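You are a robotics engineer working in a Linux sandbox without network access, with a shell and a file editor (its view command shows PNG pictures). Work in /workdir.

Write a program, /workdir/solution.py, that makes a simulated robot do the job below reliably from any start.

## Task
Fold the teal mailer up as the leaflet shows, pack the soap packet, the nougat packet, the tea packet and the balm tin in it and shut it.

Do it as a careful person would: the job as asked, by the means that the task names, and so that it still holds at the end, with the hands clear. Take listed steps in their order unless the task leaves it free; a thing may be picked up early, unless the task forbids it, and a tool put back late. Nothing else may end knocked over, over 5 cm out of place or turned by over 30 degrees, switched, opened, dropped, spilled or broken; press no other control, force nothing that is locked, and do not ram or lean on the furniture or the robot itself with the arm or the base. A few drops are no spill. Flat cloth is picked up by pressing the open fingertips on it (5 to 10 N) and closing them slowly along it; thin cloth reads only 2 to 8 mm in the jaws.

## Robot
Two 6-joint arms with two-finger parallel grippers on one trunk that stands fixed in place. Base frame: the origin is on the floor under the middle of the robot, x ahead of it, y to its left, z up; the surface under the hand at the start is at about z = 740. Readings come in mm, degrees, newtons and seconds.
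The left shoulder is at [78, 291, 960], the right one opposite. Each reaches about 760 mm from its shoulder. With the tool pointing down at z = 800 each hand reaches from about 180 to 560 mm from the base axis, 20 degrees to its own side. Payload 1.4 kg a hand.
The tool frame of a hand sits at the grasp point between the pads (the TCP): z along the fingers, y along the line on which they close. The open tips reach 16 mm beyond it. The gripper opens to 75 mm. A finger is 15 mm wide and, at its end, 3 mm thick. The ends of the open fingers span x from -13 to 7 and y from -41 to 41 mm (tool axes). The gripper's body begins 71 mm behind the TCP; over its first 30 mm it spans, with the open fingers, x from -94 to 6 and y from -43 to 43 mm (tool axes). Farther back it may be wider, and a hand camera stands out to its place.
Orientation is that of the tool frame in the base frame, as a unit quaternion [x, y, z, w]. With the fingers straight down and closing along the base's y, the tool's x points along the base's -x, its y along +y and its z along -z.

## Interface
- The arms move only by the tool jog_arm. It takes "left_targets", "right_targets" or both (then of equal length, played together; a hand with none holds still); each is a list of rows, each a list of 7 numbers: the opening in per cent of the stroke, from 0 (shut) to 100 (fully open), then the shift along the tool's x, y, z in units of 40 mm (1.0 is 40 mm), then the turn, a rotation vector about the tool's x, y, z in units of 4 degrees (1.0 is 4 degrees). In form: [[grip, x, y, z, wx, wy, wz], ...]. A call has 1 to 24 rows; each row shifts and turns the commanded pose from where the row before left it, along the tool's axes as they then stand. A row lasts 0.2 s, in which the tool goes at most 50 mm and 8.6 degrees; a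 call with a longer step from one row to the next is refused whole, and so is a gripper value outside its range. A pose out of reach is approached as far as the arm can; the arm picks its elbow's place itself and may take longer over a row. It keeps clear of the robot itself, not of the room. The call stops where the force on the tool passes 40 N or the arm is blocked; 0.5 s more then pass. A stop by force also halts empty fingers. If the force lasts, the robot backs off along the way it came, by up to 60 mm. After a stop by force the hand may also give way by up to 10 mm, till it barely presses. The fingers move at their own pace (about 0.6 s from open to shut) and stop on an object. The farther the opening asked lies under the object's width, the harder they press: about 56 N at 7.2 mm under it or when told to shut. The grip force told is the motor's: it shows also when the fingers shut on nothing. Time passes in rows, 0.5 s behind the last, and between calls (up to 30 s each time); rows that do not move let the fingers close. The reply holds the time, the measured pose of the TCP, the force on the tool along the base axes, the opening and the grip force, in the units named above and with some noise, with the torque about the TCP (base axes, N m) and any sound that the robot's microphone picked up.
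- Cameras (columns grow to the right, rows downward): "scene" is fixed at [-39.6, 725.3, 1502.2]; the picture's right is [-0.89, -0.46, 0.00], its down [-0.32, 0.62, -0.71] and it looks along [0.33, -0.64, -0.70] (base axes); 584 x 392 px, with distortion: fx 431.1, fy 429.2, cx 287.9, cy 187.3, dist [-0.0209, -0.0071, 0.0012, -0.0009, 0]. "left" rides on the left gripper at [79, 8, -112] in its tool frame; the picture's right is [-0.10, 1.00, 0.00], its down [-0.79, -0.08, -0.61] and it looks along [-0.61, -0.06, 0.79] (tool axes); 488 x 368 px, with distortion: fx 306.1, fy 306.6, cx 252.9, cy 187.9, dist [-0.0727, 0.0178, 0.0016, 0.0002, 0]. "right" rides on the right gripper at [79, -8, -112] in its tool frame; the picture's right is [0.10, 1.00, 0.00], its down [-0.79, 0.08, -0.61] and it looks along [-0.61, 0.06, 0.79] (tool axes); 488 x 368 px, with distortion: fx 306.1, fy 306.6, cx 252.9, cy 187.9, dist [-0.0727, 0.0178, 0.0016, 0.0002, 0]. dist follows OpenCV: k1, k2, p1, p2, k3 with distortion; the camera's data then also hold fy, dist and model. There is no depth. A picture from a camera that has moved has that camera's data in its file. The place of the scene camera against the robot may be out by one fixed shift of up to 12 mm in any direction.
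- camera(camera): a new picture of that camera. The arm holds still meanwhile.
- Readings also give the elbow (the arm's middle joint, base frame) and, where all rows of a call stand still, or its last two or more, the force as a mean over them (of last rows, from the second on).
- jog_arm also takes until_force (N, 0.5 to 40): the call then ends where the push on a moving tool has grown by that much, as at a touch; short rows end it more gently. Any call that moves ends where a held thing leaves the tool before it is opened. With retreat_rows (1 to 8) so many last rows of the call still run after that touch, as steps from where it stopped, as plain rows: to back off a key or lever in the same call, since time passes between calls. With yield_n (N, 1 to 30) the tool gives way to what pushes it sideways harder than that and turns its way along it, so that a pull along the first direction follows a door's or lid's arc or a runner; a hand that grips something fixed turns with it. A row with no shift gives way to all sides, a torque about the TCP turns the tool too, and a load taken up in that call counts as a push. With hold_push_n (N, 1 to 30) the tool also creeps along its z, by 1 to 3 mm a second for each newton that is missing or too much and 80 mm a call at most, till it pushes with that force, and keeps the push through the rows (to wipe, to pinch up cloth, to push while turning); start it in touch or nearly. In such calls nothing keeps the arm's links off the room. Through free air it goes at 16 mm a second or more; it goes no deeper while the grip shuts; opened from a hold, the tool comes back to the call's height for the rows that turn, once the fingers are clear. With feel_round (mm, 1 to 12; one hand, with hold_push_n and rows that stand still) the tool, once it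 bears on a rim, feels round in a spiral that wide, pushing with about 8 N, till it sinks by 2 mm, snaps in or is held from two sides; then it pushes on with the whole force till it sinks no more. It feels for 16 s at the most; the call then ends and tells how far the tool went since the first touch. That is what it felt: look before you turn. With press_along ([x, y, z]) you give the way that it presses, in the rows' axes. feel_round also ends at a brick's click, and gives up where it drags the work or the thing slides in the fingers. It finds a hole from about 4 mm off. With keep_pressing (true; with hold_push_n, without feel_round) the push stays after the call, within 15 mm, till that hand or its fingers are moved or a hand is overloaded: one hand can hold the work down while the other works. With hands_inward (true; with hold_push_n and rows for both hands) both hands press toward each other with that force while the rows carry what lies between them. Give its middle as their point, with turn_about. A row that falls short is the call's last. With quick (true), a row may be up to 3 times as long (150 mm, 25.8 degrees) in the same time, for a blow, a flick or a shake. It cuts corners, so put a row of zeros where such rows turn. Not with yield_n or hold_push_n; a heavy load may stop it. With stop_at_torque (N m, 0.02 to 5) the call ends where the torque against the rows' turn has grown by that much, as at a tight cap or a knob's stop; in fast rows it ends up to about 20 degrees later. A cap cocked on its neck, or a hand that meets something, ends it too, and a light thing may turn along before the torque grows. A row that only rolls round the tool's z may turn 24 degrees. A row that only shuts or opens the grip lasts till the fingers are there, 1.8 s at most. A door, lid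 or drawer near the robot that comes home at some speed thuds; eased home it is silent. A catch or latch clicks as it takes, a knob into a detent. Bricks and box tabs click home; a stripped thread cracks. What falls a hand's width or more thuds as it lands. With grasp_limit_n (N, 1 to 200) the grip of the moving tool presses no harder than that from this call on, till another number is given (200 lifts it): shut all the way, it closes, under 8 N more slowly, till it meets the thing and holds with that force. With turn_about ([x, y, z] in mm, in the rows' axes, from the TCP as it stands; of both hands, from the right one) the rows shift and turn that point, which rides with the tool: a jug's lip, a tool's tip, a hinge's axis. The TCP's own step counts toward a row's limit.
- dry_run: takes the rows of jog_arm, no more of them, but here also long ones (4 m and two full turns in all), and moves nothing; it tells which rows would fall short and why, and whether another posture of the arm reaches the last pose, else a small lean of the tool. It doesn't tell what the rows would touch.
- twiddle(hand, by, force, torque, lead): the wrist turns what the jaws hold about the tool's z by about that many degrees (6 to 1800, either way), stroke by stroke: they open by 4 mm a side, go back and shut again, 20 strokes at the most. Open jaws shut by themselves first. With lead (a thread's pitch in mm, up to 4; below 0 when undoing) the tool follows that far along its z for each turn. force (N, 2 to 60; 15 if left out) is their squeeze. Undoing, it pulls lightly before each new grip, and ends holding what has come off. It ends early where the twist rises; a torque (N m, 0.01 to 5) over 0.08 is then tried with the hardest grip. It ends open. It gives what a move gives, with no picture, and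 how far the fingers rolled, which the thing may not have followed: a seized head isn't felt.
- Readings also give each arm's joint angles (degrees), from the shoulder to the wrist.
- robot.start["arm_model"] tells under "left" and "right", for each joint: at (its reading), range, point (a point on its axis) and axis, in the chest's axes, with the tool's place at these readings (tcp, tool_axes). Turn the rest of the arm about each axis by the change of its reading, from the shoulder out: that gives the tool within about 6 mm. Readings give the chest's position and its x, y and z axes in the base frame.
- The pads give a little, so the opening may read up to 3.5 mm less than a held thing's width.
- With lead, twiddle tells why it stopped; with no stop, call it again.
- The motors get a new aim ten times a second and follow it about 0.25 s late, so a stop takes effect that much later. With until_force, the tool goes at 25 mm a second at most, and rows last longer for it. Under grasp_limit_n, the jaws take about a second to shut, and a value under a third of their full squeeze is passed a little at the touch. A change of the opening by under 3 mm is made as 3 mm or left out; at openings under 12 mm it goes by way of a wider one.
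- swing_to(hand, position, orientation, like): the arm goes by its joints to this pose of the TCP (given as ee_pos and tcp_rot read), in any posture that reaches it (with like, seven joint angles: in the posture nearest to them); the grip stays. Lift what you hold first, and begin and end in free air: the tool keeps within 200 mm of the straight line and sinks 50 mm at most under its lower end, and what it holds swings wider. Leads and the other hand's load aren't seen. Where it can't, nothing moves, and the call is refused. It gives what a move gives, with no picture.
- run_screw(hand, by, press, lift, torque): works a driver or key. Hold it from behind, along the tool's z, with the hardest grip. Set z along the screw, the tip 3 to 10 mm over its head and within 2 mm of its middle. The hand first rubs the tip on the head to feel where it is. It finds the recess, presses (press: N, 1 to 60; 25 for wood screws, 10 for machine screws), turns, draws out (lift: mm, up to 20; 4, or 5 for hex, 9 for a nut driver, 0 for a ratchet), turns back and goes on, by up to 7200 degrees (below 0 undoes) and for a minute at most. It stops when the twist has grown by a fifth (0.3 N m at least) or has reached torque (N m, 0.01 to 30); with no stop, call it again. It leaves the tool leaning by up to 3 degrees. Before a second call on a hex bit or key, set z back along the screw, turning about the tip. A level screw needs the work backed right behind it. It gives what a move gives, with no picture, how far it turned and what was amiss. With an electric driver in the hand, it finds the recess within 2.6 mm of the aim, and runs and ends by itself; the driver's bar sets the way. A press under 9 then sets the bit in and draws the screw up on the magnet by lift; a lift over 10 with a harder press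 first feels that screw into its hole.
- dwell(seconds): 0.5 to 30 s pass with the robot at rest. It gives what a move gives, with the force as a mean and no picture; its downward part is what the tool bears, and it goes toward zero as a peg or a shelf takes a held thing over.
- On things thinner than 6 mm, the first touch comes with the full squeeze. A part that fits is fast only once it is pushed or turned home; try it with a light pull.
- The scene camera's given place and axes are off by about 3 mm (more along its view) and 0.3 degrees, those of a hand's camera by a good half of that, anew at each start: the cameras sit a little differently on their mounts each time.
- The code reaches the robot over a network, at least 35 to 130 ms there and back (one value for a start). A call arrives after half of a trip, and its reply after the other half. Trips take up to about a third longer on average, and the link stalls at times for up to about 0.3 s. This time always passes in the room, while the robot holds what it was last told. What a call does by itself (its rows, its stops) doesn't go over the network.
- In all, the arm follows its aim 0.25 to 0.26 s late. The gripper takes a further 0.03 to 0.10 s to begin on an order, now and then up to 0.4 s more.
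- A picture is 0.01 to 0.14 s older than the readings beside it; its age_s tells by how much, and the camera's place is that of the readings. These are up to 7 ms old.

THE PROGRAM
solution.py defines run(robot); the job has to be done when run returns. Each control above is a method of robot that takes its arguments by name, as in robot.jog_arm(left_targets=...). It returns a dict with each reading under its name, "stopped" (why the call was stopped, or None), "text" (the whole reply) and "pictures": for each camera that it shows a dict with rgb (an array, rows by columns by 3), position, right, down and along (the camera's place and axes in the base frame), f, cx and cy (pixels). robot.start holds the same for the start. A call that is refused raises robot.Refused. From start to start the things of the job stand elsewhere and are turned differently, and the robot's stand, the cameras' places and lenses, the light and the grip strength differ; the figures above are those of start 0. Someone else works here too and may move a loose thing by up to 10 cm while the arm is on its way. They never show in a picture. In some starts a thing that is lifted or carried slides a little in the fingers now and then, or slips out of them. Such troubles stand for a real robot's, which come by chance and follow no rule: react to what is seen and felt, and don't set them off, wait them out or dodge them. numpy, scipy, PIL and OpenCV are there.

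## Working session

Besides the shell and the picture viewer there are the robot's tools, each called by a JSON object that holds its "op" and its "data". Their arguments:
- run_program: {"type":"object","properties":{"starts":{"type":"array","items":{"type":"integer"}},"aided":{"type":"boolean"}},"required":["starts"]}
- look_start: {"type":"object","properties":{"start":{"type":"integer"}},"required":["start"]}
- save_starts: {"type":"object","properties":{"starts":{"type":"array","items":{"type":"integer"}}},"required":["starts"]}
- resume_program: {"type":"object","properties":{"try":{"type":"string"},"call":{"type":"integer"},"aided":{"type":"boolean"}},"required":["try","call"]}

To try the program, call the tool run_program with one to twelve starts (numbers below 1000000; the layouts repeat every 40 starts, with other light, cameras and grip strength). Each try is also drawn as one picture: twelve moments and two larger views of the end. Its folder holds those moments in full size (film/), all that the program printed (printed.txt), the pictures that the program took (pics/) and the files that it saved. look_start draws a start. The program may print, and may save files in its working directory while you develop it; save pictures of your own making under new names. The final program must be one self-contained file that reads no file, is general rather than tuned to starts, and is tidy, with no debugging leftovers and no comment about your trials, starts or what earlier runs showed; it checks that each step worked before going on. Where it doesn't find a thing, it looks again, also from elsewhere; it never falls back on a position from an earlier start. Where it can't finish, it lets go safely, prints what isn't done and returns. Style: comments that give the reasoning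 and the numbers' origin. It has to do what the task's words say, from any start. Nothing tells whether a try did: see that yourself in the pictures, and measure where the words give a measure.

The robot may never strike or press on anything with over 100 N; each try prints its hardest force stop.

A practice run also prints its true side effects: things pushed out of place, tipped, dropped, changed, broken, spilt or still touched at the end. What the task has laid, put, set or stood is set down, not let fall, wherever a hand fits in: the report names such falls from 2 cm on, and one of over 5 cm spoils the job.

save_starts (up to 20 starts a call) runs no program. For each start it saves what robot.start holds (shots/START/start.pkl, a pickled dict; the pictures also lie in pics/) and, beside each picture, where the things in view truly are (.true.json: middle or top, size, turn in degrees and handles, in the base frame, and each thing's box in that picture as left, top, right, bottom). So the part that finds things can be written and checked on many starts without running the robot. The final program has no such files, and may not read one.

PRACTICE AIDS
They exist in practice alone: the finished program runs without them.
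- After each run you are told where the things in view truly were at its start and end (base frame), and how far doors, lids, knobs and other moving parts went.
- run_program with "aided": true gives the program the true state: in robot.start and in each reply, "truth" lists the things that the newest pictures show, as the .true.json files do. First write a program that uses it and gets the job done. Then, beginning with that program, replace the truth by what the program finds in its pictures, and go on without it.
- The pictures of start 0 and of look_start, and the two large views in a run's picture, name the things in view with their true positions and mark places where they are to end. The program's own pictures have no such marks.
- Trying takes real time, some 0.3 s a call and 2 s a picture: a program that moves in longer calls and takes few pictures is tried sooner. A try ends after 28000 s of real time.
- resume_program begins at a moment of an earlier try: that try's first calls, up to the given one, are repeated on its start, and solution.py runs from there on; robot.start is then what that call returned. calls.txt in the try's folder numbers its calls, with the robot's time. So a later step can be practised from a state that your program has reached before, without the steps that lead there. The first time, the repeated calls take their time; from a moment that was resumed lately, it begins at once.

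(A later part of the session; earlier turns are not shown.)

```bash
cd /workdir && cat src/f_fold.py src/g_walls.py
```

```text
# ----------------------------------------------------------------- folding




def level(degrees):
    return np.array([cosd(degrees), sind(degrees), 0.0])


def other(hand):
    return RIGHT if hand == LEFT else LEFT


class Crease:
    """A point on a crease of the blank lying on the table, the direction from its flap to
    the panel that the flap folds onto, and the flap's length."""

    def __init__(self, x, y, inward, length):
        self.point, self.inward, self.length = np.array([x, y, 0.0]), inward, length

    def arc(self, radius, angle):
        """The point of the flap's underside at this radius when it is folded by `angle`."""
        across, out = level(self.inward), CARD / 2
        return (self.point + UP * out + radius * (UP * sind(angle) - across * cosd(angle))
                - out * (UP * cosd(angle) + across * sind(angle)))

    def normal(self, angle):
        """The direction in which the flap moves at that angle."""
        return UP * cosd(angle) + level(self.inward) * sind(angle)


class Folder:
    """Hand movements on the mailer, given in its frame."""

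    def __init__(self, rig):
        self.rig = rig
        self.box = np.eye(4)
        self.angles = dict.fromkeys(HINGES, 0.0)

    def at(self, point, rot, jaw=0.0):
        """The tool pose that puts the fingertips (or the one `jaw` mm along the tool's y) on a point."""
        return self.box @ pose(np.asarray(point, float) - rot @ (0, jaw, TIP), rot)

    def own(self, hand, point, rot, jaw=0.0):
        """The same for figures given for the right hand, mirrored across the box for the left."""
        if hand == RIGHT:
            return self.at(point, rot, jaw)
        return self.at(np.multiply(point, (-1, 1, 1)), rot * np.outer((-1, 1, 1), (1, -1, 1)), -jaw)

    def way(self, hand, direction):
        return self.box[:3, :3] @ np.multiply(direction, (1 if hand == RIGHT else -1, 1, 1))

    def tip(self, hand, jaw=0.0):
        return apply(inv(self.box) @ self.rig.where(hand), (0, jaw, TIP))

    def choose(self, hand, options, path_of, pushes=None):
        """The first of several ways to hold the hand that keeps well off the joints' limits, else the best."""
        scores = [min(self.rig.ease(hand, path_of(option), pushes), 12) for option in options]
        if max(scores) < 0:
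            raise Trouble(f"the {hand} arm can't reach the mailer there")
        return options[int(np.argmax(scores))]

    def park(self, *hands, out=290.0, target=(410, 0, TABLE)):
        """Out of the other hand's way, with the camera on the middle of the table."""
        self.rig.travel({h: gaze((320, out * self.rig.arms[h].side, 1010), target) for h in hands},
                        {h: STROKE for h in hands})

    def stow(self, *hands):
        """Far out to the side, which leaves the whole middle to the other hand."""
        self.rig.travel({h: pose((310, 400 * self.rig.arms[h].side, 1000), hand_down(0, 12, 0)) for h in hands})

    def rise(self, hand, by=70.0):
        aim = self.rig.aim[hand]
        self.rig.play({hand: [aim] + self.rig.steps(aim, [shifted(aim, UP * by)], 25)})

    def press(self, hand, target, force, jaw=0.0):
        """Come down on a pose from 12 mm above, slowly as the table is hard, and lean on it."""
        rig = self.rig
        rows = rig.steps(rig.aim[hand], [shifted(target, UP * 12)], 25)
        rows += rig.steps(rows[-1], [target], 4)
        pushes = [np.zeros(3)] * len(rows) + [(0, 0, -f, jaw) for f in np.linspace(3, force, 5)]
        rig.play({hand: rows + [target] * 6}, pushes={hand: pushes})

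    def prise_path(self, crease, heading, pitch, inside=11.0):
        across = level(crease.inward)
        jaw = np.sign(hand_down(heading)[:, 1] @ across) / 2

        def rolled(angle, width):
            rot = turn(np.cross(UP, across), angle) @ hand_down(heading, pitch, heading)
            return self.at(crease.point + across * inside + UP * CARD, rot, jaw * width)

        return rolled, jaw

    def prise(self, hand, creases, pitches, roll=45.0):
        """Lift a flap off the table. No fingertip gets under flat card, so one finger presses beside
        the crease while the other squeezes the flap's edge, and the hand rolls about the first."""
        rig = self.rig

        def path(option):
            rolled, width = self.prise_path(*option)[0], option[0].length + 11
            return [rolled(0, STROKE), rolled(roll, width), shifted(rolled(roll * 0.8, width), UP * 25)]

        flat, force = -2.5, 26.0        # the outer finger stands on the table, a card's thickness lower
        options = [(c, c.inward + s, p) for p in pitches for c in creases for s in (90, -90)]
        option = self.choose(hand, options, path, [-force * UP] * 2 + [0 * UP])
        crease, (rolled, jaw), inside = option[0], self.prise_path(*option), 11.0
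        inward, width = self.box[:3, :3] @ level(crease.inward), crease.length + 11
        rig.travel({hand: shifted(rolled(flat, STROKE), UP * 60)}, {hand: STROKE})
        # The open jaws span a flap with 17 mm to spare, and the hand skids a few as it bears down.
        for _ in range(3):
            rolled = self.prise_path(*option, inside)[0]
            self.press(hand, rolled(flat, STROKE), force, 0.55 * jaw * STROKE)
            short = 11 - (self.tip(hand, jaw * STROKE) - crease.point) @ level(crease.inward)
            note('  short', round(short, 1))
            if abs(short) < 2:
                break
            inside += short
        # The pressing finger slides under a squeeze of more than about 15 N. Should it do so under less,
        # the set widths keep it from crossing the crease before the flap is steep enough to stop it.
        lean = 4 * inward - force * UP
        rig.play({hand: [rolled(flat, g) for g in np.r_[np.linspace(STROKE, width, 4)[1:], [width] * 3]]},
                 {hand: crease.length + 1}, {hand: [(*lean, 0.6 * jaw * width)]}, grasp_limit_n=13)
        note('prise', option[0].point[:2], option[1:], 'caught', rig.gap(hand), rig.reading[hand + '_grasp_force'])
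        width = min(width, max(crease.length, rig.gap(hand)))
        angles = np.r_[np.arange(flat, roll, 3), [roll] * 3]
        rig.play({hand: [rolled(a, width - 3 * a / roll) for a in angles]},
                 {hand: crease.length + 1 - 3.1 * np.searchsorted((12, 24, 36), angles)}, {hand: [(*lean, 1.1 * jaw * width)]})
        kept = rig.reading[hand + "_grasp_force"] > 4
        note('  kept', rig.gap(hand), rig.reading[hand + "_grasp_force"])
        rig.play({hand: [rolled(roll, width)] * 3}, {hand: STROKE},
                 {hand: [(0, 0, -f, jaw * width) for f in (force, force / 2, 0)]}, grasp_limit_n=200)
        rig.move(hand, shifted(rolled(roll * 0.8, width), UP * 25), shifted(rolled(roll / 3, width), UP * 75), pace=20)
        note('  off')
        return kept

    def back_wall(self, hand, bend=142.0):
        """Scoop up the lid by the prised tuck and bend the back wall far over, while the other hand pins
        the floor. Both work on one line along the blank, or they would turn it."""
        rig, holder = self.rig, other(hand)
        back = Crease(0, 56.4, -90, 58)

        def mark(y, z, lean, x, swing):
            return self.own(hand, (x, y, z), rz(swing) @ hand_down(180, lean, -90))

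        def pinned(x, swing):
            return self.own(hand, (x, -32, CARD + 2.5), rz(swing) @ hand_down(180, 54, 90))

        scoop = [(292, 64, 55), (292, 14, 55), (290, 4, 55), (262, 4, 55)]
        lift = [(y, z, 57) for y, z in ((258, 30), (245, 80), (205, 125), (160, 150), (115, 140), (88, 95))]
        angles = np.linspace(80, bend, 7)
        sweep = [(*back.arc(50, a)[1:], np.interp(a, (80, 120, 145), (55, 38, 30))) for a in angles]
        swings = (0, 10, -10, 20, -20, 30, -30)
        x = float(np.clip((395 - self.box[0, 3]) / self.way(hand, (1, 0, 0))[0], -45, 45))
        swing = self.choose(hand, swings, lambda s: [mark(*key, x, s) for key in scoop + lift + sweep])
        pin = pinned(x, self.choose(holder, swings, lambda s: [pinned(x, s)] * 2, [0 * UP, -20 * UP]))
        scoop, lift, sweep = ([mark(*key, x, swing) for key in keys] for keys in (scoop, lift, sweep))
        note('back', round(x), swing)
        rig.travel({holder: shifted(pin, UP * 80), hand: scoop[0]}, {holder: 0, hand: 0})
        self.press(holder, pin, 20)
        rig.move(hand, scoop[1], pace=20)
        rig.move(hand, *scoop[2:], pace=5)
        note('under', self.tip(hand))
        rig.move(hand, *lift, pace=12)
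        push = rig.drive(hand, [(p, self.way(hand, back.normal(a))) for p, a in zip(sweep, angles)], 3, 8)
        rig.robot.dwell(seconds=8)
        rig.back_off(hand, sweep[-3::-2] + [mark(110, 75, 55, x, swing), mark(135, 205, 55, x + 40, swing)], push)
        self.rise(holder, 15)
        rig.move(holder, shifted(rig.aim[holder], self.box[:3, :3] @ (0, -90, 70)))
        note('off')

    def prise_front(self, hand):
        return self.prise(hand, [Crease(x, -56.4, 90, 58.2) for x in (45, -45, 70, -70)], (0, 15, -15))

    def prise_tuck(self, hand):
        return self.prise(hand, [Crease(x, 224.3, -90, 51.5) for x in (0, 25, -25, 48, -48)], (0, 15, -15))
def rolled_hand(roll, pitch=0.0, toward=180.0):
    """Jaws along the box's x and the gripper's back to the lid; the fingertips are pitched toward
    the lid, which keeps the body off it, and then swung by `roll` toward the middle of the box."""
    return rz(toward - 180) @ ry(roll) @ hand_down(90, pitch, 90)


class Builder(Folder):
    """The steps done with the front wall toward the robot. Each hand works on its own side;
    figures are given for the right one and mirrored for the left."""

    def carry(self, hand, goal, lift=35.0):
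        """Take the blank by the top of its standing lid and set it down at `goal`."""
        rig, start = self.rig, self.box
        # The jaws draw the lid upright, wherever it leaned before.
        first, grasp, clear = (self.own(hand, point, hand_down(180, lean, 180)) for point, lean in (
            (apply(panel_poses(self.angles)["lid"], (35, 216, 0)), 45), ((35, 58, 160), 45), ((115, 45, 232), 35)))
        grasp, clear, back = inv(start) @ grasp, inv(start) @ clear, pose((0, 0, -60))
        # It is turned before it goes forward, so that its side wall swings clear of the leaflet.
        way = [pose(blend(start, goal, moved)[:3, 3] + UP * lift, blend(start, goal, turned)[:3, :3]) @ grasp
               for moved, turned in ((0, 0), (0, 0.33), (0.35, 0.67), (1, 1))]
        rig.travel({hand: start @ clear}, {hand: STROKE})
        rig.move(hand, first @ back, first, pace=15)
        rig.grip(hand, 0)
        note('gripped', rig.gap(hand))
        if rig.gap(hand) < 1:
            raise Trouble("the jaws missed the lid")
        rig.move(hand, start @ grasp, *way, pace=12, spin=4)
        rig.settle(hand, way[-1])
        self.box = goal
        note('carried')
        rig.move(hand, shifted(rig.aim[hand], UP * -lift), pace=8)
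        rig.grip(hand, STROKE)
        rig.move(hand, goal @ grasp @ back, goal @ clear, pace=20)
        note('put')

    def stand_by(self, hand, rot, opening):
        """Turn the hand where it can't touch the standing lid."""
        self.rig.travel({hand: self.own(hand, (200, -70, 150), rot)}, {hand: opening})

    def pin(self, hand, point=(0, 1), gap=44.0, pitch=42.0, tilt=0.0, heading=178.0):
        """Press the floor down from the side. Two spread fingertips also keep it from turning."""
        rot, (x, y) = rx(tilt) @ hand_down(heading, pitch, heading), point
        self.stand_by(hand, rot, gap)
        self.rig.move(hand, self.own(hand, (x + 60, -12, 100), rot), self.own(hand, (x + 10, y / 2, 50), rot))
        self.press(hand, self.own(hand, (x, y, CARD + 5), rot), 28)
        note('pin', self.tip(hand), self.rig.force(hand))

    def pin_upright(self, hand):
        """Press the floor down from above, clear of a raised side wall."""
        rot = rolled_hand(10, 30)
        self.stand_by(hand, rot, 0)
        self.rig.move(hand, self.own(hand, (10, -30, 125), rot), self.own(hand, (10, -5, 45), rot))
        self.press(hand, self.own(hand, (10, 0, CARD + 4), rot), 18)
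        note('pin', self.tip(hand), self.rig.force(hand))

    def unpin(self, hand):
        rig = self.rig
        rig.play({hand: [rig.aim[hand]] * 2})
        rig.move(hand, *(shifted(rig.aim[hand], self.way(hand, by)) for by in ((10, -5, 50), (40, -15, 95), (170, -50, 120))),
                 pace=30)

    def front_wall(self, hand, bend=140.0):
        rig, x, gap = self.rig, 18, 30
        front = Crease(x, -56.4, 90, 58.2)

        def mark(point, lean):
            return self.own(hand, point, rx(lean) @ hand_down(180, 42, 180), gap / 2)

        scoop = [mark((x, -126, 50), 30), mark((x, -124, 18), 33), mark((x, -122, 10), 35), mark((x, -103, 10), 35)]
        sweep = [(mark(front.arc(47, a), 40), self.way(hand, front.normal(a))) for a in np.linspace(24, bend, 15)]
        self.pin(other(hand), (22, 20), 0, 47, 10, 180)
        rig.travel({hand: scoop[0]}, {hand: gap})
        rig.move(hand, scoop[1], pace=20)
        rig.move(hand, *scoop[2:], pace=5)
        note('under', self.tip(hand, -rig.arms[hand].side * gap / 2))
        push = rig.drive(hand, sweep, 1.5, 10, -rig.arms[hand].side * gap / 2)
        note("held")
        rig.robot.dwell(seconds=8)
        rig.back_off(hand, [p for p, _ in sweep[-3:-9:-2]] + [mark((x + 20, -95, 90), 30)], push)
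        self.unpin(other(hand))
        note('off')

    def ear(self, hand, end, bend=140.0):
        """Swing the ear of the back (end = 1) or front wall (-1) into the box."""
        rig = self.rig

        def mark(radius, angle, behind):
            x = radius * cosd(angle) + behind * sind(angle)
            y = behind * cosd(angle) - radius * sind(angle)
            toward = np.interp(angle, (0, 90, 140), (154, 152, 142) if end > 0 else (160, 155, 155))
            return self.own(hand, (95 + x, end * (57 + y), 32), rolled_hand(52, 0, toward))

        start = [mark(75, 0, 28 if end > 0 else 45), mark(39, 0, 33 if end > 0 else 30)]
        sweep = [(mark(39, a, np.interp(a, (100, 140), (9, 5))), self.way(hand, (-sind(a), -end * cosd(a), 0)))
                 for a in np.linspace(0, bend, 11)]
        rig.travel({hand: shifted(start[0], UP * 50)}, {hand: 0})
        rig.move(hand, *start, pace=20)
        push = rig.drive(hand, sweep, 0.5, 5)
        note("held")
        rig.robot.dwell(seconds=4)
        rig.back_off(hand, [p for p, _ in sweep[-3:-7:-2]] + [shifted(sweep[-5][0], self.way(hand, (60, 0, 50)))], push)
        note('off')

    def prise_side(self, hand):
        side = 1 if hand == RIGHT else -1
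        return self.prise(hand, [Crease(163 * side, 3, 90 + 90 * side, 54)], (25,))

    def square(self, hand, heading=3.0):
        """Lay the fingers' slanted backs on two ears and draw them together: the long walls stand up."""
        rig, rot = self.rig, hand_down(heading, 41, heading + 180)
        self.stand_by(hand, rot, 72)
        rig.move(hand, self.own(hand, (80, -5, 125), rot))
        self.press(hand, self.own(hand, (80, -3, 64), rot), 12)
        note('rails', self.tip(hand))
        gaps = np.linspace(72, 42, 8)
        rig.play({hand: [self.own(hand, (80, -3, z), rot) for z in np.linspace(64, 58, 8)]}, {hand: gaps},
                 {hand: [(0, 0, -14)]})
        note('square', self.tip(hand), rig.force(hand))

    def free_outer(self, hand):
        """Bend both ears far in: once the long walls stand, ears that gape hold the outer wall down."""
        rig, rot = self.rig, hand_down(178, 36, 178)
        self.stand_by(hand, rot, 34)
        rig.move(hand, self.own(hand, (140, 0, 115), rot), self.own(hand, (138, 0, 44), rot), pace=20)
        inside = self.own(hand, (48, 0, 33), rot)
        rig.move(hand, self.own(hand, (105, 0, 36), rot), inside, pace=6)
        rig.settle(hand, inside, most=10)
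        note('ears in', self.tip(hand))
        rig.play({hand: [rig.aim[hand]] * 16}, {hand: [42, 50, 58, 66]})
        note('spread', self.tip(hand))
        rig.move(hand, self.own(hand, (55, 0, 80), rot), self.own(hand, (100, -20, 140), rot), pace=10)
        note('off')

    def side_pose(self, hand, x, z, gap, roll):
        """The hand astride a side wall, with its outer fingertip at x, z."""
        return self.own(hand, (x, -10, z), rolled_hand(roll, 32), -gap / 2)

    def side_path(self, hand, keys, pace, push=(0, 0, 0)):
        keys = np.array(keys, float)
        rows = [keys[0]]
        for a, b in zip(keys, keys[1:]):
            count = int(np.ceil(np.abs(b - a).max() / pace))
            rows += [a + (b - a) * (i + 1) / count for i in range(count)]
        self.rig.play({hand: [self.side_pose(hand, *row) for row in rows]}, {hand: [row[2] for row in rows]},
                      {hand: [self.way(hand, push)]})
        note('   ', keys[-1], self.tip(hand, self.rig.arms[hand].side * self.rig.gap(hand) / 2).round(), self.rig.gap(hand))

    def outer_wall(self, hand):
        """Get under the prised inner wall and on to the outer wall, and stand that up."""
        self.rig.travel({hand: self.side_pose(hand, 236, 60, 0, 54)}, {hand: 0})
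        self.side_path(hand, [(236, 60, 0, 54), (234, 14, 0, 54)], 15)
        self.side_path(hand, [(234, 14, 0, 54), (230, 5, 0, 54), (206, 5, 0, 54)], 5)
        # Along this arc the flap doesn't slide on the finger, and the lowest crease has the most leverage.
        arc = [(101 + 104 * cosd(a), 104 * sind(a), 0, 54) for a in np.linspace(3, 100, 10)]
        self.side_path(hand, arc, 8)
        self.side_path(hand, arc[:-5:-1] + [(190, 70, 0, 54)], 15)

    def inner_wall(self, hand):
        """Roll the inner wall over the ears and pinch it against the outer wall."""
        rig, gap, jaw = self.rig, 27, -self.rig.arms[hand].side * 27 / 2

        def mark(angle):
            roll = np.interp(angle, (115, 150, 190), (54, 40, 15))
            x, z = 98.3 + 20 * cosd(angle) + 1.5 * sind(angle), 59.5 + 20 * sind(angle) - 1.5 * cosd(angle)
            return (self.own(hand, (x, -10, z), rolled_hand(roll, 32), gap / 2),
                    self.way(hand, (-sind(angle), 0, cosd(angle))))

        rig.travel({hand: self.side_pose(hand, 235, 60, gap, 54)}, {hand: gap})
        self.side_path(hand, [(235, 60, gap, 54), (200, 45, gap, 54)], 15)
        self.side_path(hand, [(200, 45, gap, 54), (175, 42, gap, 54), (150, 42, gap, 54), (130, 50, gap, 54), (112, 55, gap, 54)], 6)
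        rig.drive(hand, [mark(a) for a in np.arange(110, 195, 12)], 2, 9, jaw)
        note('top')
        self.side_path(hand, [(103, 49, gap, 15), (101, 40, gap, 0)], 3, (0, 0, -3))
        self.side_path(hand, [(101, 40, gap, 0), (101, 28, gap, 0)], 3, (0, 0, -3))
        self.side_path(hand, [(101, 28, gap, 0), (101, 17, gap, 0)], 3, (0, 0, -2))
        clicks = rig.clicks
        # The tabs jam on the floor unless the inner finger lifts them, which a small roll does.
        for roll in (0, 4, 8):
            rig.play({hand: [self.side_pose(hand, 100, 16, 10, roll)] * (3 if roll else 6)}, {hand: 0})
            note('pinched', roll, rig.gap(hand), self.tip(hand))
            if rig.gap(hand) < 12.5:
                break
        for _ in range(3):
            self.side_path(hand, [(101.5, 16, 13, 0), (101.5, 30, 13, 0)], 5)
            rig.play({hand: [self.side_pose(hand, 100, 30, 10, -1)] * 4}, {hand: 0})
            note('again', rig.gap(hand))
            # A light pinch sliding down the wall draws the tabs into their slots.
            rig.play({hand: [rig.aim[hand]] * 3}, grasp_limit_n=4)
            note('light', rig.gap(hand))
            rig.play({hand: [self.side_pose(hand, 100, z, 10, roll) for z, roll in zip(np.linspace(29, 11, 12), (0, -2, -2, 0) * 3)]},
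                     pushes={hand: [(0, 0, -f) for f in (2, 4, 6)]})
            note('slid', self.tip(hand), rig.gap(hand))
            rig.play({hand: [self.side_pose(hand, 100, 14, 10, 0)] * 2}, grasp_limit_n=200)
            if rig.clicks > clicks:
                break
        rig.play({hand: [rig.aim[hand]] * 4}, {hand: [13, 16, 22, 30]})
        self.rise(hand, 60)
        note('off')
        return rig.clicks - clicks

    def seat(self, hand):
        """Press a side wall's top with the fingers' backs: its tabs click home, and the box is held."""
        rig, rot = self.rig, hand_down(3, 41, 183)
        self.stand_by(hand, rot, 45)
        rig.move(hand, self.own(hand, (130, 0, 90), rot), self.own(hand, (75, 0, 85), rot), pace=20)
        self.press(hand, self.own(hand, (75, 0, 66), rot), 16)
        note('seat', self.tip(hand))

    def lift_off(self, hand):
        rig = self.rig
        rot, (x, y, _) = self.box[:3, :3].T @ rig.aim[hand][:3, :3], apply(inv(self.box) @ rig.aim[hand], (0, 0, TIP))
        rig.play({hand: [rig.aim[hand]] * 2})
        rig.move(hand, self.at((x, y - 10, 125), rot), self.at((-200 * rig.arms[hand].side, -70, 150), rot), pace=30)
```

```bash
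cd /workdir && cat src/j_job.py src/ia_shove.py dev.py
```

```text
# ------------------------------------------------------------------ the job

# Hand poses (x, y on the hand's own side, z, heading, lean, direction of the lean) that differ
# enough in every joint to tell the joints' offsets apart, each with the blank in view.
CALIBRATION = [(300, 120, 930, -30, -10, -30), (330, 0, 860, -100, 0, 0), (400, 60, 840, 20, 10, 0),
               (330, 60, 830, -70, 25, -90), (260, 0, 850, -40, 15, 90), (420, -40, 870, -50, 20, -40)]


class Job(Shover):

    fixed = ()      # the creases that can't move any more

    def find_blank(self):
        rig = self.rig
        views = [View(data, name) for name, data in rig.reading["pictures"].items()]
        for _ in range(4):
            if len(views) == 3:
                self.box, share = search_blank(views)
                note('blank', self.box[:2, 3], round(yaw_of(self.box)), round(share, 2))
                if share > 0.5:
                    return
            self.park(*HANDS)
            views = [rig.look(h) for h in HANDS] + [rig.picture("scene")]
        raise Trouble("the flat mailer isn't to be seen")

    def calibrate(self):
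        """Learn where the hands truly are, with the flat blank as the target."""
        rig = self.rig
        for _ in range(3):
            self.find_blank()
            self.stow(*HANDS)
            middle, sightings = apply(self.box, (0, 55, 0)), []
            for hand in HANDS:
                side = rig.arms[hand].side
                for x, y, z, heading, lean, toward in CALIBRATION:
                    wish = np.array([x + np.clip(middle[0] - 388, -20, 50), max(y + 0.7 * middle[1] * side, -70), z])
                    spots = (pose((wish + share * ((340, 200, z) - wish)) * (1, side, 1),
                                  hand_down(heading * side, lean, toward * side)) for share in np.arange(0, 1, 0.15))
                    spot = next((s for s in spots if rig.ease(hand, [s]) > 1), None)
                    if spot is not None:
                        rig.travel({hand: spot}, {hand: STROKE})
                        view = rig.look(hand)
                        fit = fit_camera(view, inv(self.box) @ view.place)
                        if fit:
                            sightings.append((view, *fit))
                self.stow(hand)
            counts = [sum(s[0].name == hand for s in sightings) for hand in HANDS]
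            if min(counts) >= 4:
                self.box, misfit = calibrate(rig, sightings, self.box)
                note('calibrated', counts, round(misfit, 2), self.box[:2, 3], round(yaw_of(self.box), 1))
                if misfit < 1.5:
                    return
            note('again', counts)
        raise Trouble("the hand cameras' pictures of the mailer don't agree")

    def see(self, *doubtful):
        """Measure the mailer's pose and angles, from either side and from either front corner."""
        rig, views = self.rig, []
        middle = apply(self.box, (0, 50 * cosd(min(self.angles["back"], 90)), 20))
        for x, y in ((np.clip(middle[0], 380, 440), 220), (300, 190)):
            try:
                rig.travel({h: gaze((x, y * rig.arms[h].side, 1010), middle) for h in HANDS}, {h: STROKE for h in HANDS})
            except Trouble as trouble:
                note('TROUBLE see', trouble)
                self.withdraw()
            views += [rig.look(h) for h in HANDS]
        before = self.box, dict(self.angles)
        self.box, self.angles, agreement = fit_mailer(views, self.box, self.angles, doubtful, self.fixed)
        seen(self, views, before, doubtful, agreement)

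    def fold(self, names, least, step, tries=4):
        """Repeat a step until these creases are seen to stay folded by so many degrees."""
        def attempt():
            step()
            self.angles.update({name: max(self.angles[name], least + 8) for name in names})

        self.persist(f"the {' and '.join(names)} won't stay folded", attempt,
                     lambda: min(self.angles[name] for name in names) > least, lambda: self.see(*names), tries)

    def prise_up(self, name, step):
        """Repeat a prising until the flap has stayed between the fingers to the end of the roll.
        A try that slips leaves it a little raised, which gives the next a better hold."""
        kept = []

        def attempt():
            kept.append(step())
            self.angles[name] = 22.0 if kept[-1] else 8.0

        self.persist(f"the {name} flap won't lift off the table", attempt, lambda: any(kept), self.see, tries=6)

    def lid_hand(self):
        """The hand on the side that the lid is on, or that the mailer has to be turned away from."""
        return LEFT if self.box[1, 1] > 0 else RIGHT

    def stand_back_wall(self):
        hand = self.lid_hand()
        self.prise_up("front", lambda: self.prise_front(other(hand)))
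        self.prise_up("tuck", lambda: self.prise_tuck(hand))
        self.fold(["back"], 72, lambda: self.back_wall(hand))

    def face_robot(self, lift=35.0):
        """Have the mailer stand where every later step is in reach of its hand."""
        goal = flat_pose(np.clip(self.table.far - 125, 438, 445), 0, -90)

        def in_place():
            x, y, _ = self.box[:3, 3] - goal[:3, 3]
            return -10 < x < 16 and abs(y) < 22 and abs(yaw_of(self.box) + 90) < 4.5

        def step():
            self.stow(other(self.lid_hand()))
            self.carry(self.lid_hand(), goal, lift)

        self.persist("the mailer won't stand facing the robot", step, in_place, self.see)

    def stand_front_wall(self):
        for hand in HANDS:
            self.face_robot()
            self.prise_up(hand + " inner", lambda: self.prise_side(hand))
        self.face_robot()
        self.fold(["front"], 70, lambda: self.front_wall(LEFT))

    def fold_ears(self):
        for hand in HANDS:
            ears = {f"{hand} back ear": 1, f"{hand} front ear": -1}

            def step():
                self.pin(other(hand))
                self.stand_by(hand, rolled_hand(52, 0, 160), 0)
                for name, end in ears.items():
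                    if self.angles[name] <= 70:
                        self.ear(hand, end)
                self.stand_by(hand, rolled_hand(52, 0, 160), 0)
                self.unpin(other(hand))

            self.face_robot()
            self.fold(list(ears), 70, step)

    def stand_outer_walls(self):
        for hand in (RIGHT, LEFT):
            def step():
                self.stand_by(hand, rolled_hand(54, 32), 0)
                self.pin(LEFT) if hand == RIGHT else self.pin_upright(RIGHT)
                self.outer_wall(hand)
                self.stand_by(hand, rolled_hand(54, 32), 0)
                self.unpin(LEFT) if hand == RIGHT else self.lift_off(RIGHT)

            self.face_robot()
            self.fold([hand + " outer"], 30, step)

    def is_locked(self, hand):
        outer, top, inner = (self.angles[f"{hand} {part}"] for part in ("outer", "top", "inner"))
        return outer > 80 and top + inner > 150

    def lock_side_walls(self):
        def step():
            hand = LEFT if self.is_locked(RIGHT) else RIGHT
            holder = other(hand)
            if self.is_locked(holder):
                self.seat(holder)
                self.free_outer(hand)
                self.stand_by(hand, rolled_hand(54, 32), 27)
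                self.outer_wall(hand)
            else:
                self.pin_upright(hand)
                self.square(holder)
                self.lift_off(hand)
            self.inner_wall(hand)
            self.seat(hand)
            self.lift_off(holder)
            self.lift_off(hand)
            self.angles.update({f"{hand} {part}": 90.0 for part in ("outer", "top", "inner", "front ear", "back ear")},
                               front=90.0, back=90.0)

        self.persist("the side walls won't lock", step, lambda: all(map(self.is_locked, HANDS)),
                     lambda: self.see(*(f"{h} {part}" for h in HANDS for part in ("outer", "top", "inner"))), tries=6)

    def pack_all(self):
        self.fixed = [name for name in HINGES if name.split()[-1] not in ("lid", "tuck", "wing")]
        self.angles.update(dict.fromkeys(self.fixed, 89.5))
        things = sorted(self.things, key=lambda t: list(SLOTS).index(t.name))
        packed = set()

        def step():
            for thing in things:
                if thing.name not in packed:
                    self.see()
                    self.pack(thing)

        def all_in():
            packed.clear()
            packed.update(self.look_inside())
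            return len(packed) == len(things)

        self.persist("not all things are in the mailer", step, all_in, tries=6)

    def fold_wings(self):
        for hand in (RIGHT, LEFT):
            def step():
                self.hold_front(other(hand))
                self.wing(hand)
                self.let_go(other(hand))

            self.face_robot(0)
            self.fold([hand + " wing"], 84, step)

    def close_lid(self):
        def bend_tuck():
            self.hold_front(RIGHT)
            self.tuck(LEFT)
            self.let_go(RIGHT)

        self.face_robot(0)
        self.fold(["tuck"], 50, bend_tuck)
        self.fold(["lid"], 83, lambda: self.shut(LEFT))
# ------------------------------------------------------- lining the blank up

# The flat blank can't be gripped, so a fingertip pushes it by its rim. It then slides and turns
# about its centroid as if the table's friction acted on a ring of this radius.
CENTROID, FRICTION_RADIUS = np.array([0.0, 55.0]), 130.0
# Places on the rim with room for the fingertip, and the direction square to the rim there.
RIM = [(40, -114.6, 90), (80, -114.6, 90), (146.5, -80, 180), (146.5, 80, 180), (195, -52.2, 90), (195, 52.2, -90),
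       (218.8, -28, 180), (218.8, 28, 180), (135, 182, 180), (111, 208.4, -109), (81.9, 243, 180), (15, 275.8, -90),
       (46, 275.8, -90)]
RIM += [(-x, y, 180 - a) for x, y, a in RIM]
SHOVES = np.array([(*place, length) for place in RIM for length in (20, 40, 65, 95, 130, 170)], float)
RUN_UP = 18.0


def as_complex(points):
    return points[..., 0] + 1j * points[..., 1]


def as_points(numbers):
    return np.stack([numbers.real, numbers.imag], -1)


def slide(centre, heading, shoves, shares):
    """The blank's centroid and heading, and the fingertip's place, that share of the way through
    each shove. All are complex numbers in the base frame."""
    arm, way = as_complex(shoves[..., :2] - CENTROID), np.exp(1j * np.radians(shoves[..., 2]))
    curve = (arm.conj() * way).imag / FRICTION_RADIUS ** 2 + 1e-9
    path = shares * shoves[..., 3] / np.abs(way + 1j * curve * arm)
    turned = np.exp(1j * curve * path)
    centre, heading = centre + heading * way * (turned - 1) / (1j * curve), heading * turned
    return centre, heading, centre + heading * arm


class Shover(Packer):
    """Brings the flat blank to lie across the table, where both hands can reach its long walls."""

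    def misplaced(self, centre, heading, slack=1.0):
        """How far (mm, a degree counting 2.5) the blank is from that pose; the lid may lie to either side."""
        near = max(335, self.table.near + 80)
        across = np.abs(centre.imag + 15 * np.sign(heading.real)) - 25 * slack
        ahead = np.abs(centre.real - (near + 425) / 2) - max(425 - near, 20) / 2 - 12 * (slack - 1)
        askew = np.degrees(np.arcsin(np.abs(heading.imag).clip(0, 1))) - 5 * slack
        return np.linalg.norm(np.maximum([across, ahead, 2.5 * askew], 0), axis=0)

    def crowding(self, points, margin):
        """How far points come within a margin of the leaflet or a thing."""
        room = self.table.to_leaflet[cell_of(as_points(points))]
        for thing in self.things:
            room = np.minimum(room, np.abs(points - as_complex(thing.place[:2, 3])) - 36)
        return np.maximum(margin - room, 0)

    def shove_costs(self, centre, heading):
        """For each of some poses and every shove: the pose that follows, and what speaks against it."""
        centre, heading = centre[:, None, None], heading[:, None, None]
        centres, headings, tips = slide(centre, heading, SHOVES[:, None], np.linspace(0, 1, 4))
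        tips[..., 0] -= RUN_UP * (heading * np.exp(1j * np.radians(SHOVES[:, None, 2])))[..., 0]
        rim = centres[..., None] + headings[..., None] * as_complex(OUTLINE[::2] - CENTROID)
        reach = np.minimum(np.abs(tips - (60 + 300j)), np.abs(tips - (60 - 300j)))
        on_table = self.table.to_edge
        unsafe = ((reach > 620) | (tips.real < 235) | (on_table[cell_of(as_points(tips))] < 16)
                  | (self.crowding(tips, 35) > 0)).any(-1)
        # The blank must not come nearer to the leaflet or the table's edge than it is, or than is safe.
        crowded = self.crowding(rim, 18).max(-1) + np.maximum(75 - on_table[cell_of(as_points(centres))], 0)
        worse = (crowded - crowded[..., :1]).max(-1)
        cost = 14 + 0.06 * SHOVES[:, 3] + 0.15 * np.maximum(reach - 520, 0).max(-1) + 15 * worse + 1e4 * unsafe
        return centres[..., -1], headings[..., -1], cost, 3 * crowded[..., -1]

    def blank_state(self):
        return as_complex(apply(self.box, (*CENTROID, 0))), np.exp(1j * np.radians(yaw_of(self.box)))

    def plan_shoves(self):
        """The shoves, ranked by the best that a beam search of four moves makes of each."""
        centre, heading = (np.array([v]) for v in self.blank_state())
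        spent, best, first = np.zeros(1), np.full(len(SHOVES), np.inf), None
        for _ in range(4):
            centre, heading, cost, crowded = self.shove_costs(centre, heading)
            first = np.arange(len(SHOVES)) if first is None else np.repeat(first, len(SHOVES))
            centre, heading, spent = centre.ravel(), heading.ravel(), (spent[:, None] + cost).ravel()
            left = self.misplaced(centre, heading) + crowded.ravel()
            total = spent + left + 15 * (left > 0)
            np.minimum.at(best, first, total)
            # Of plans that end alike only the cheapest goes on, which keeps the beam varied.
            order = np.argsort(total)
            keys = np.c_[as_points(centre / 25), np.angle(heading) / 0.15].round()[order]
            kept = order[np.sort(np.unique(keys, axis=0, return_index=True)[1])[:70]]
            centre, heading, spent, first = centre[kept], heading[kept], spent[kept], first[kept]
        return [SHOVES[i] for i in np.argsort(best) if best[i] < 5e3]

    def shove_path(self, shove):
        """A hand that can do this shove, its poses, and the forces that keep the tip sliding on the table."""
        centre, heading = self.blank_state()
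        tips = slide(centre, heading, shove, np.linspace(0, 1, int(shove[3] / 8) + 1))[2]
        tips = np.r_[tips[0] - np.array([RUN_UP, 12, 6]) * heading * np.exp(1j * np.radians(shove[2])), tips]
        points = np.c_[as_points(tips), np.full(len(tips), TABLE - 1)]
        pushes = [3.0 * unit(way) - 6.0 * UP for way in np.gradient(points, axis=0)]
        for hand in sorted(HANDS, key=lambda h: np.linalg.norm(points.mean(0) - self.rig.arms[h].points[0])):
            out = bearing(points.mean(0) - self.rig.arms[hand].points[0])
            for lean, aside in product((0, 15, 30, 42, -15), (0, 70, -70, 105, -105)):
                rot = hand_down(out + aside, lean, out)
                poses = [pose(p - rot @ (0, 0, TIP), rot) for p in points]
                checked = [poses[0], poses[len(poses) // 2], poses[-1]]
                if (self.is_free(hand, [shifted(poses[0], UP * 60), *checked, shifted(poses[-1], UP * 60)])
                        and self.rig.ease(hand, poses[::3], pushes[::3]) > 2):
                    return hand, poses, pushes
        return None

    def shove(self):
        rig = self.rig
        for shove in self.plan_shoves()[:25]:
            if path := self.shove_path(shove):
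                break
        else:
            raise Trouble("no fingertip can get at the blank's rim")
        hand, poses, pushes = path
        centre, heading, _ = slide(*self.blank_state(), shove, 1.0)
        note('shove', hand, shove, 'expect', as_points(centre - heading * as_complex(CENTROID)).round(), round(np.degrees(np.angle(heading))))
        self.stow(other(hand))
        rig.travel({hand: shifted(poses[0], UP * 60)}, {hand: 0})
        rig.move(hand, shifted(poses[0], UP * 14), pace=25)
        rig.settle(hand, shifted(poses[0], UP * 14), most=12)
        self.press(hand, shifted(rig.aim[hand], UP * -14), 6)
        rig.play({hand: poses + poses[-1:] * 2}, pushes={hand: pushes})
        note('   lag', (rig.where(hand)[:3, 3] - poses[-1][:3, 3]).round())
        rig.back_off(hand, [shifted(poses[-1], UP * 60)], pushes[-1], pace=10)
        self.box = flat_pose(*as_points(centre - heading * as_complex(CENTROID)), np.degrees(np.angle(heading)))

    def see_blank(self):
        """Find the flat blank anew from both sides."""
        self.park(*HANDS, out=220)
        views = [self.rig.look(h) for h in HANDS]
        self.box, _, agreement = fit_mailer(views, search_blank(views)[0], {})
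        note('blank', self.box[:2, 3].round(), round(yaw_of(self.box)), round(agreement, 2))
        if agreement < 0.7:
            self.find_blank()

    def line_up(self):
        def in_place():
            self.see_blank()
            return self.misplaced(*self.blank_state(), slack=1.7) == 0

        self.persist("the blank won't be pushed into place", self.shove, in_place, tries=16)
"""dev harness: loads src/*.py into one namespace, logs, checkpoints"""
import glob,pickle,os,time,traceback
for _f in sorted(glob.glob('/workdir/src/*.py')): exec(compile(open(_f).read(),_f,'exec'))
np.set_printoptions(precision=1,suppress=True,linewidth=200)
def log(*a,**k):
    with open('log.txt','a') as f: print(*a,file=f,**k)
SHORT={'front wall':'F','back wall':'B','lid':'lid','tuck flap':'T','left front ear':'lfe','right front ear':'rfe','left back ear':'lbe','right back ear':'rbe','left outer wall':'lo','left wall top':'lt','left inner wall':'li','right outer wall':'ro','right wall top':'rt','right inner wall':'ri','left lid wing':'lw','right lid wing':'rw'}
class Spy:
    def __init__(s,robot,n=0):
        s.robot=robot;s.Refused=robot.Refused;s.start=dict(robot.start);s.n=n;s.truth={};s.see(robot.start);s.t=0
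    def see(s,r):
        s.truth={t['name']:t for t in r.get('truth',[])}
    def __getattr__(s,name):
        def call(**kw):
            r=getattr(s.robot,name)(**kw);s.n+=1;s.see(r);s.t=r.get('time',s.t)
            if r.get('stopped'): log('   #%d stopped: %s'%(s.n,r['stopped']))
            for l in r['text'].split('\n'):
                if any(w in l for w in('short','heard')): log('   #%d'%s.n,l[:200])
            return r
        return call
    def angles(s): return {v:s.truth['teal mailer '+k]['now'] for k,v in SHORT.items() if 'teal mailer '+k in s.truth}
    def state(s,only=None):
        m=s.truth.get('teal mailer');a=s.angles()
        return ('' if only else '#%d '%s.n)+s.delta(dict(a,**(dict(x=m['centre'][0],y=m['centre'][1],yaw=m['yaw'],tilt=m['tilt']) if m else {})))
    seen={}
    def delta(s,a):
        ch={k:v for k,v in a.items() if abs(v-s.seen.get(k,0))>=1.5};s.seen.update(ch);return ' '.join(f'{k}={v:.0f}' for k,v in ch.items())
    def box(s):
        m=s.truth['teal mailer'];return pose([*m['centre'][:2],740],rz(m['yaw']))
def save(name,rig,**kw):
    d={k:v for k,v in rig.__dict__.items() if k!='robot'}
    pickle.dump(dict(rig=d,n=rig.robot.n,**kw),open(f'ck_{name}.pkl','wb'));log(f'== ck {name} at call {rig.robot.n} t={rig.robot.t:.0f}')
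def load(robot,run,name):
    d=pickle.load(open(glob.glob(f'/workdir/runs/{run}*/ck_{name}.pkl')[0],'rb'))
    rig=Rig.__new__(Rig);rig.__dict__.update(d['rig']);rig.robot=Spy(robot,d['n']);return rig,d
def tipT(B,p,R): return B@pose(np.array(p,float)-R@[0,0,TIP],R)
def tip(rig,h,B): return apply(inv(B)@rig.where(h),[0,0,TIP])
def shot(rig,*cams):
    for c in cams or ['scene']: rig.picture(c)
def relocate(rig,h,B):
    v=rig.picture(h);f=fit_camera(v,inv(B)@v.place,(30,20,12,8,5,3,3))
    Bn=v.place@inv(f[0]);p=apply(inv(Bn)@rig.where(h),[0,0,TIP]);w=apply(Bn,[p[0],p[1],0])
    R=rz(yaw_of(Bn));return pose([*(w-R@[p[0],p[1],0])[:2],740],R)
def ptT(B,p,R,pt): return B@pose(np.array(p,float)-R@np.array(pt,float),R)
def ptat(rig,h,B,pt): return apply(inv(B)@rig.where(h),pt)
def leanof(rig,h,B):
    z=(inv(B)@rig.where(h))[:3,2];return np.degrees([np.arctan2(z[0],-z[2]),np.arctan2(z[1],-z[2])])
def segd(a0,a1,b0,b1):
    u=a1-a0;v=b1-b0;w=a0-b0
    a=(u*u).sum(-1)+1e-9;b=(u*v).sum(-1);c=(v*v).sum(-1)+1e-9;d=(u*w).sum(-1);e=(v*w).sum(-1)
    s=np.clip((b*e-c*d)/(a*c-b*b+1e-6),0,1);t=np.clip((b*s+e)/c,0,1);s=np.clip((b*t-d)/a,0,1)
    return np.linalg.norm(w+s[...,None]*u-t[...,None]*v,axis=-1)
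CAPN=['motor','back','front','cam','brk','rail','f+','f-','g+','g-','fore','wrist','w2']
def capsules(arm,q,op):
    T,P,A=arm.chain(q);s=arm.side;o=op/2
    C=np.array([[-44,0,-170,-44,0,-110,34],[-80,-28,-87,-80,28,-87,17],[-10,-28,-87,-10,28,-87,17],[85,-8,-112,85,8,-112,24],[0,0,-110,70,0,-120,14],[-44,-45,-95,-44,45,-95,14],
     [0,o+2,12,0,o+12,-60,7],[0,-o-2,12,0,-o-12,-60,7],[0,o+2,12,-80,o+12,-58,7],[0,-o-2,12,-80,-o-12,-58,7]],float)
    return np.r_[apply(T,C[:,:3]),P[2:5]],np.r_[apply(T,C[:,3:6]),P[3:6]],np.r_[C[:,6],40,50,30]
def clearance(arms,q,op=(0,0)):
    a0,a1,ra=capsules(arms[LEFT],q[0],op[0]);b0,b1,rb=capsules(arms[RIGHT],q[1],op[1])
    d=segd(a0[:,None],a1[:,None],b0[None],b1[None])-ra[:,None]-rb;i,j=np.unravel_index(d.argmin(),d.shape)
    return round(d.min()),CAPN[i],CAPN[j]
def offline(i=15):
    st=pickle.load(open(f'/workdir/shots/{i}/start.pkl','rb'));return {h:Arm(st,h) for h in HANDS}
def ik(arm,T,push=None):
    az=np.degrees(np.arctan2(T[1,3]-300*arm.side,T[0,3]-60));best=None
    for roll in (0,-80,80):
        c,q,m=arm.command_for(T,np.array([-az,30,90,60,90,roll]),push)
        if m<.5: return q
def guarded(f):
    def run(robot):
        t=time.time()
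        try: f(robot)
        except Exception: log(traceback.format_exc()[-500:])
        log('wall %.0f'%(time.time()-t))
    return run
SPY=[None]
def note(*a,end=None): log(*a,'|',SPY[0].state(end) if SPY[0] else '',end=';  ' if end else None)
_load=load
def load(robot,run,name):
    rig,d=_load(robot,run,name);SPY[0]=rig.robot;return rig,d
def fresh(robot):
    SPY[0]=Spy(robot);return Rig(SPY[0])
def truebox(spy):
    m=spy.truth['teal mailer'];B=pose([*m['centre'][:2],740],rz(m['yaw']));P=[];Q=[]
    for k,t in spy.truth.items():
        for nm,x in(('left outer wall',-98.3),('right outer wall',98.3)):
            if k.endswith(nm): P.append([x,0]);Q.append(t['pivot'][:2])
        for nm,y in(('front wall',-56.4),('back wall',56.4)):
            if k.endswith(nm): P.append([0,y]);Q.append(t['pivot'][:2])
    P=np.array(P+[[0,0]],float);Q=np.array(Q+[m['centre'][:2]])
    f=lambda x:np.r_[(P@rz(x[2])[:2,:2].T+x[:2]-Q).ravel(),x[2]-m['yaw']]
    x=least_squares(f,[*m['centre'][:2],m['yaw']]).x;return pose([x[0],x[1],740],rz(x[2]))
def cheat(F,off=(3.8,-.4,0)):
    F.rig.picture('scene');F.box=shifted(truebox(F.rig.robot),off);note('box',F.box[:2,3],round(yaw_of(F.box),1))
DEBUG=False
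ALL=[]
def keep(name,obj):
    import gzip;pickle.dump(obj,open(name+'.pkl','wb'))
def renew(v,gap=0,rig=None):
    d=dict(rgb=v.rgb,right=v.place[:3,0],down=v.place[:3,1],along=v.place[:3,2],position=v.place[:3,3],f=v.focal[0],fy=v.focal[1],cx=v.centre[0],cy=v.centre[1],dist=v.dist)
    w=View(d,v.name)
    if v.name in HANDS: w.hide(v.place@inv(v.seat),gap)
    return w
def miss(F,thing,place):
    q=np.round(np.array(getattr(thing,'quality',(0,0)))*[100,1]).astype(int);t=F.rig.robot.truth.get(thing.name)
    if place is None: return None,q
    if not t: return place[:2,3].round(),q
    return place[:2,3].round(),'err',place[:2,3]-t['centre'][:2],0 if thing.round else round((yaw_of(place)-t['yaw']+90)%180-90),q
def slim(v):
    w=View.__new__(View);w.__dict__.update({k:x for k,x in v.__dict__.items() if k not in('cool','teal','warm','hue','vivid','bright','chroma')});return w
def fat(v):
    w=renew(v);w.clear=v.clear;return w
LONG={'F':'front','B':'back','lid':'lid','T':'tuck','lfe':'left front ear','rfe':'right front ear','lbe':'left back ear','rbe':'right back ear','lo':'left outer','lt':'left top','li':'left inner','ro':'right outer','rt':'right top','ri':'right inner','lw':'left wing','rw':'right wing'}
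SEEN=[]
def seen(F,views,before,doubtful,agreement):
    spy=F.rig.robot;tb=truebox(spy) if 'teal mailer' in spy.truth else None;ta=spy.angles()
    SEEN.append(dict(V=[slim(v) for v in views],before=before,doubtful=doubtful,fixed=F.fixed,box=F.box,angles=dict(F.angles),tb=tb,ta=dict(spy.seen),n=spy.n))
    bad={k:round(F.angles[LONG[k]]) for k,v in ta.items() if abs(F.angles[LONG[k]]-v)>7 or LONG[k] in doubtful}
    note('SEE',F.box[:2,3].round(),round(yaw_of(F.box),1),'' if tb is None else 'err %.0f %.0f %.1f'%(*(F.box-tb)[:2,3],wrap(yaw_of(F.box)-yaw_of(tb))),' '.join(f'{k}~{v}' for k,v in bad.items()),'%.2f'%agreement)
def ck(F,name): save(name,F.rig,F={k:v for k,v in F.__dict__.items() if k!='rig'})
def resume(robot,run,name):
    rig,d=load(robot,run,name);F=Job(rig);F.__dict__.update(d['F']);return F
STAGES=['calibrate','clear_table','line_up','calibrate','stand_back_wall','face_robot','stand_front_wall','fold_ears','stand_outer_walls','lock_side_walls','pack_all','fold_wings','close_lid']
def stages(F,a=0,b=None):
    try:
        for i,n in list(enumerate(STAGES))[a:b]: getattr(F,n)();ck(F,str(i+1))
    finally:
        keep('views',dict(V=[(n,slim(v)) for n,v in ALL],hue=F.table and F.table.chroma));keep('seen',SEEN)
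```

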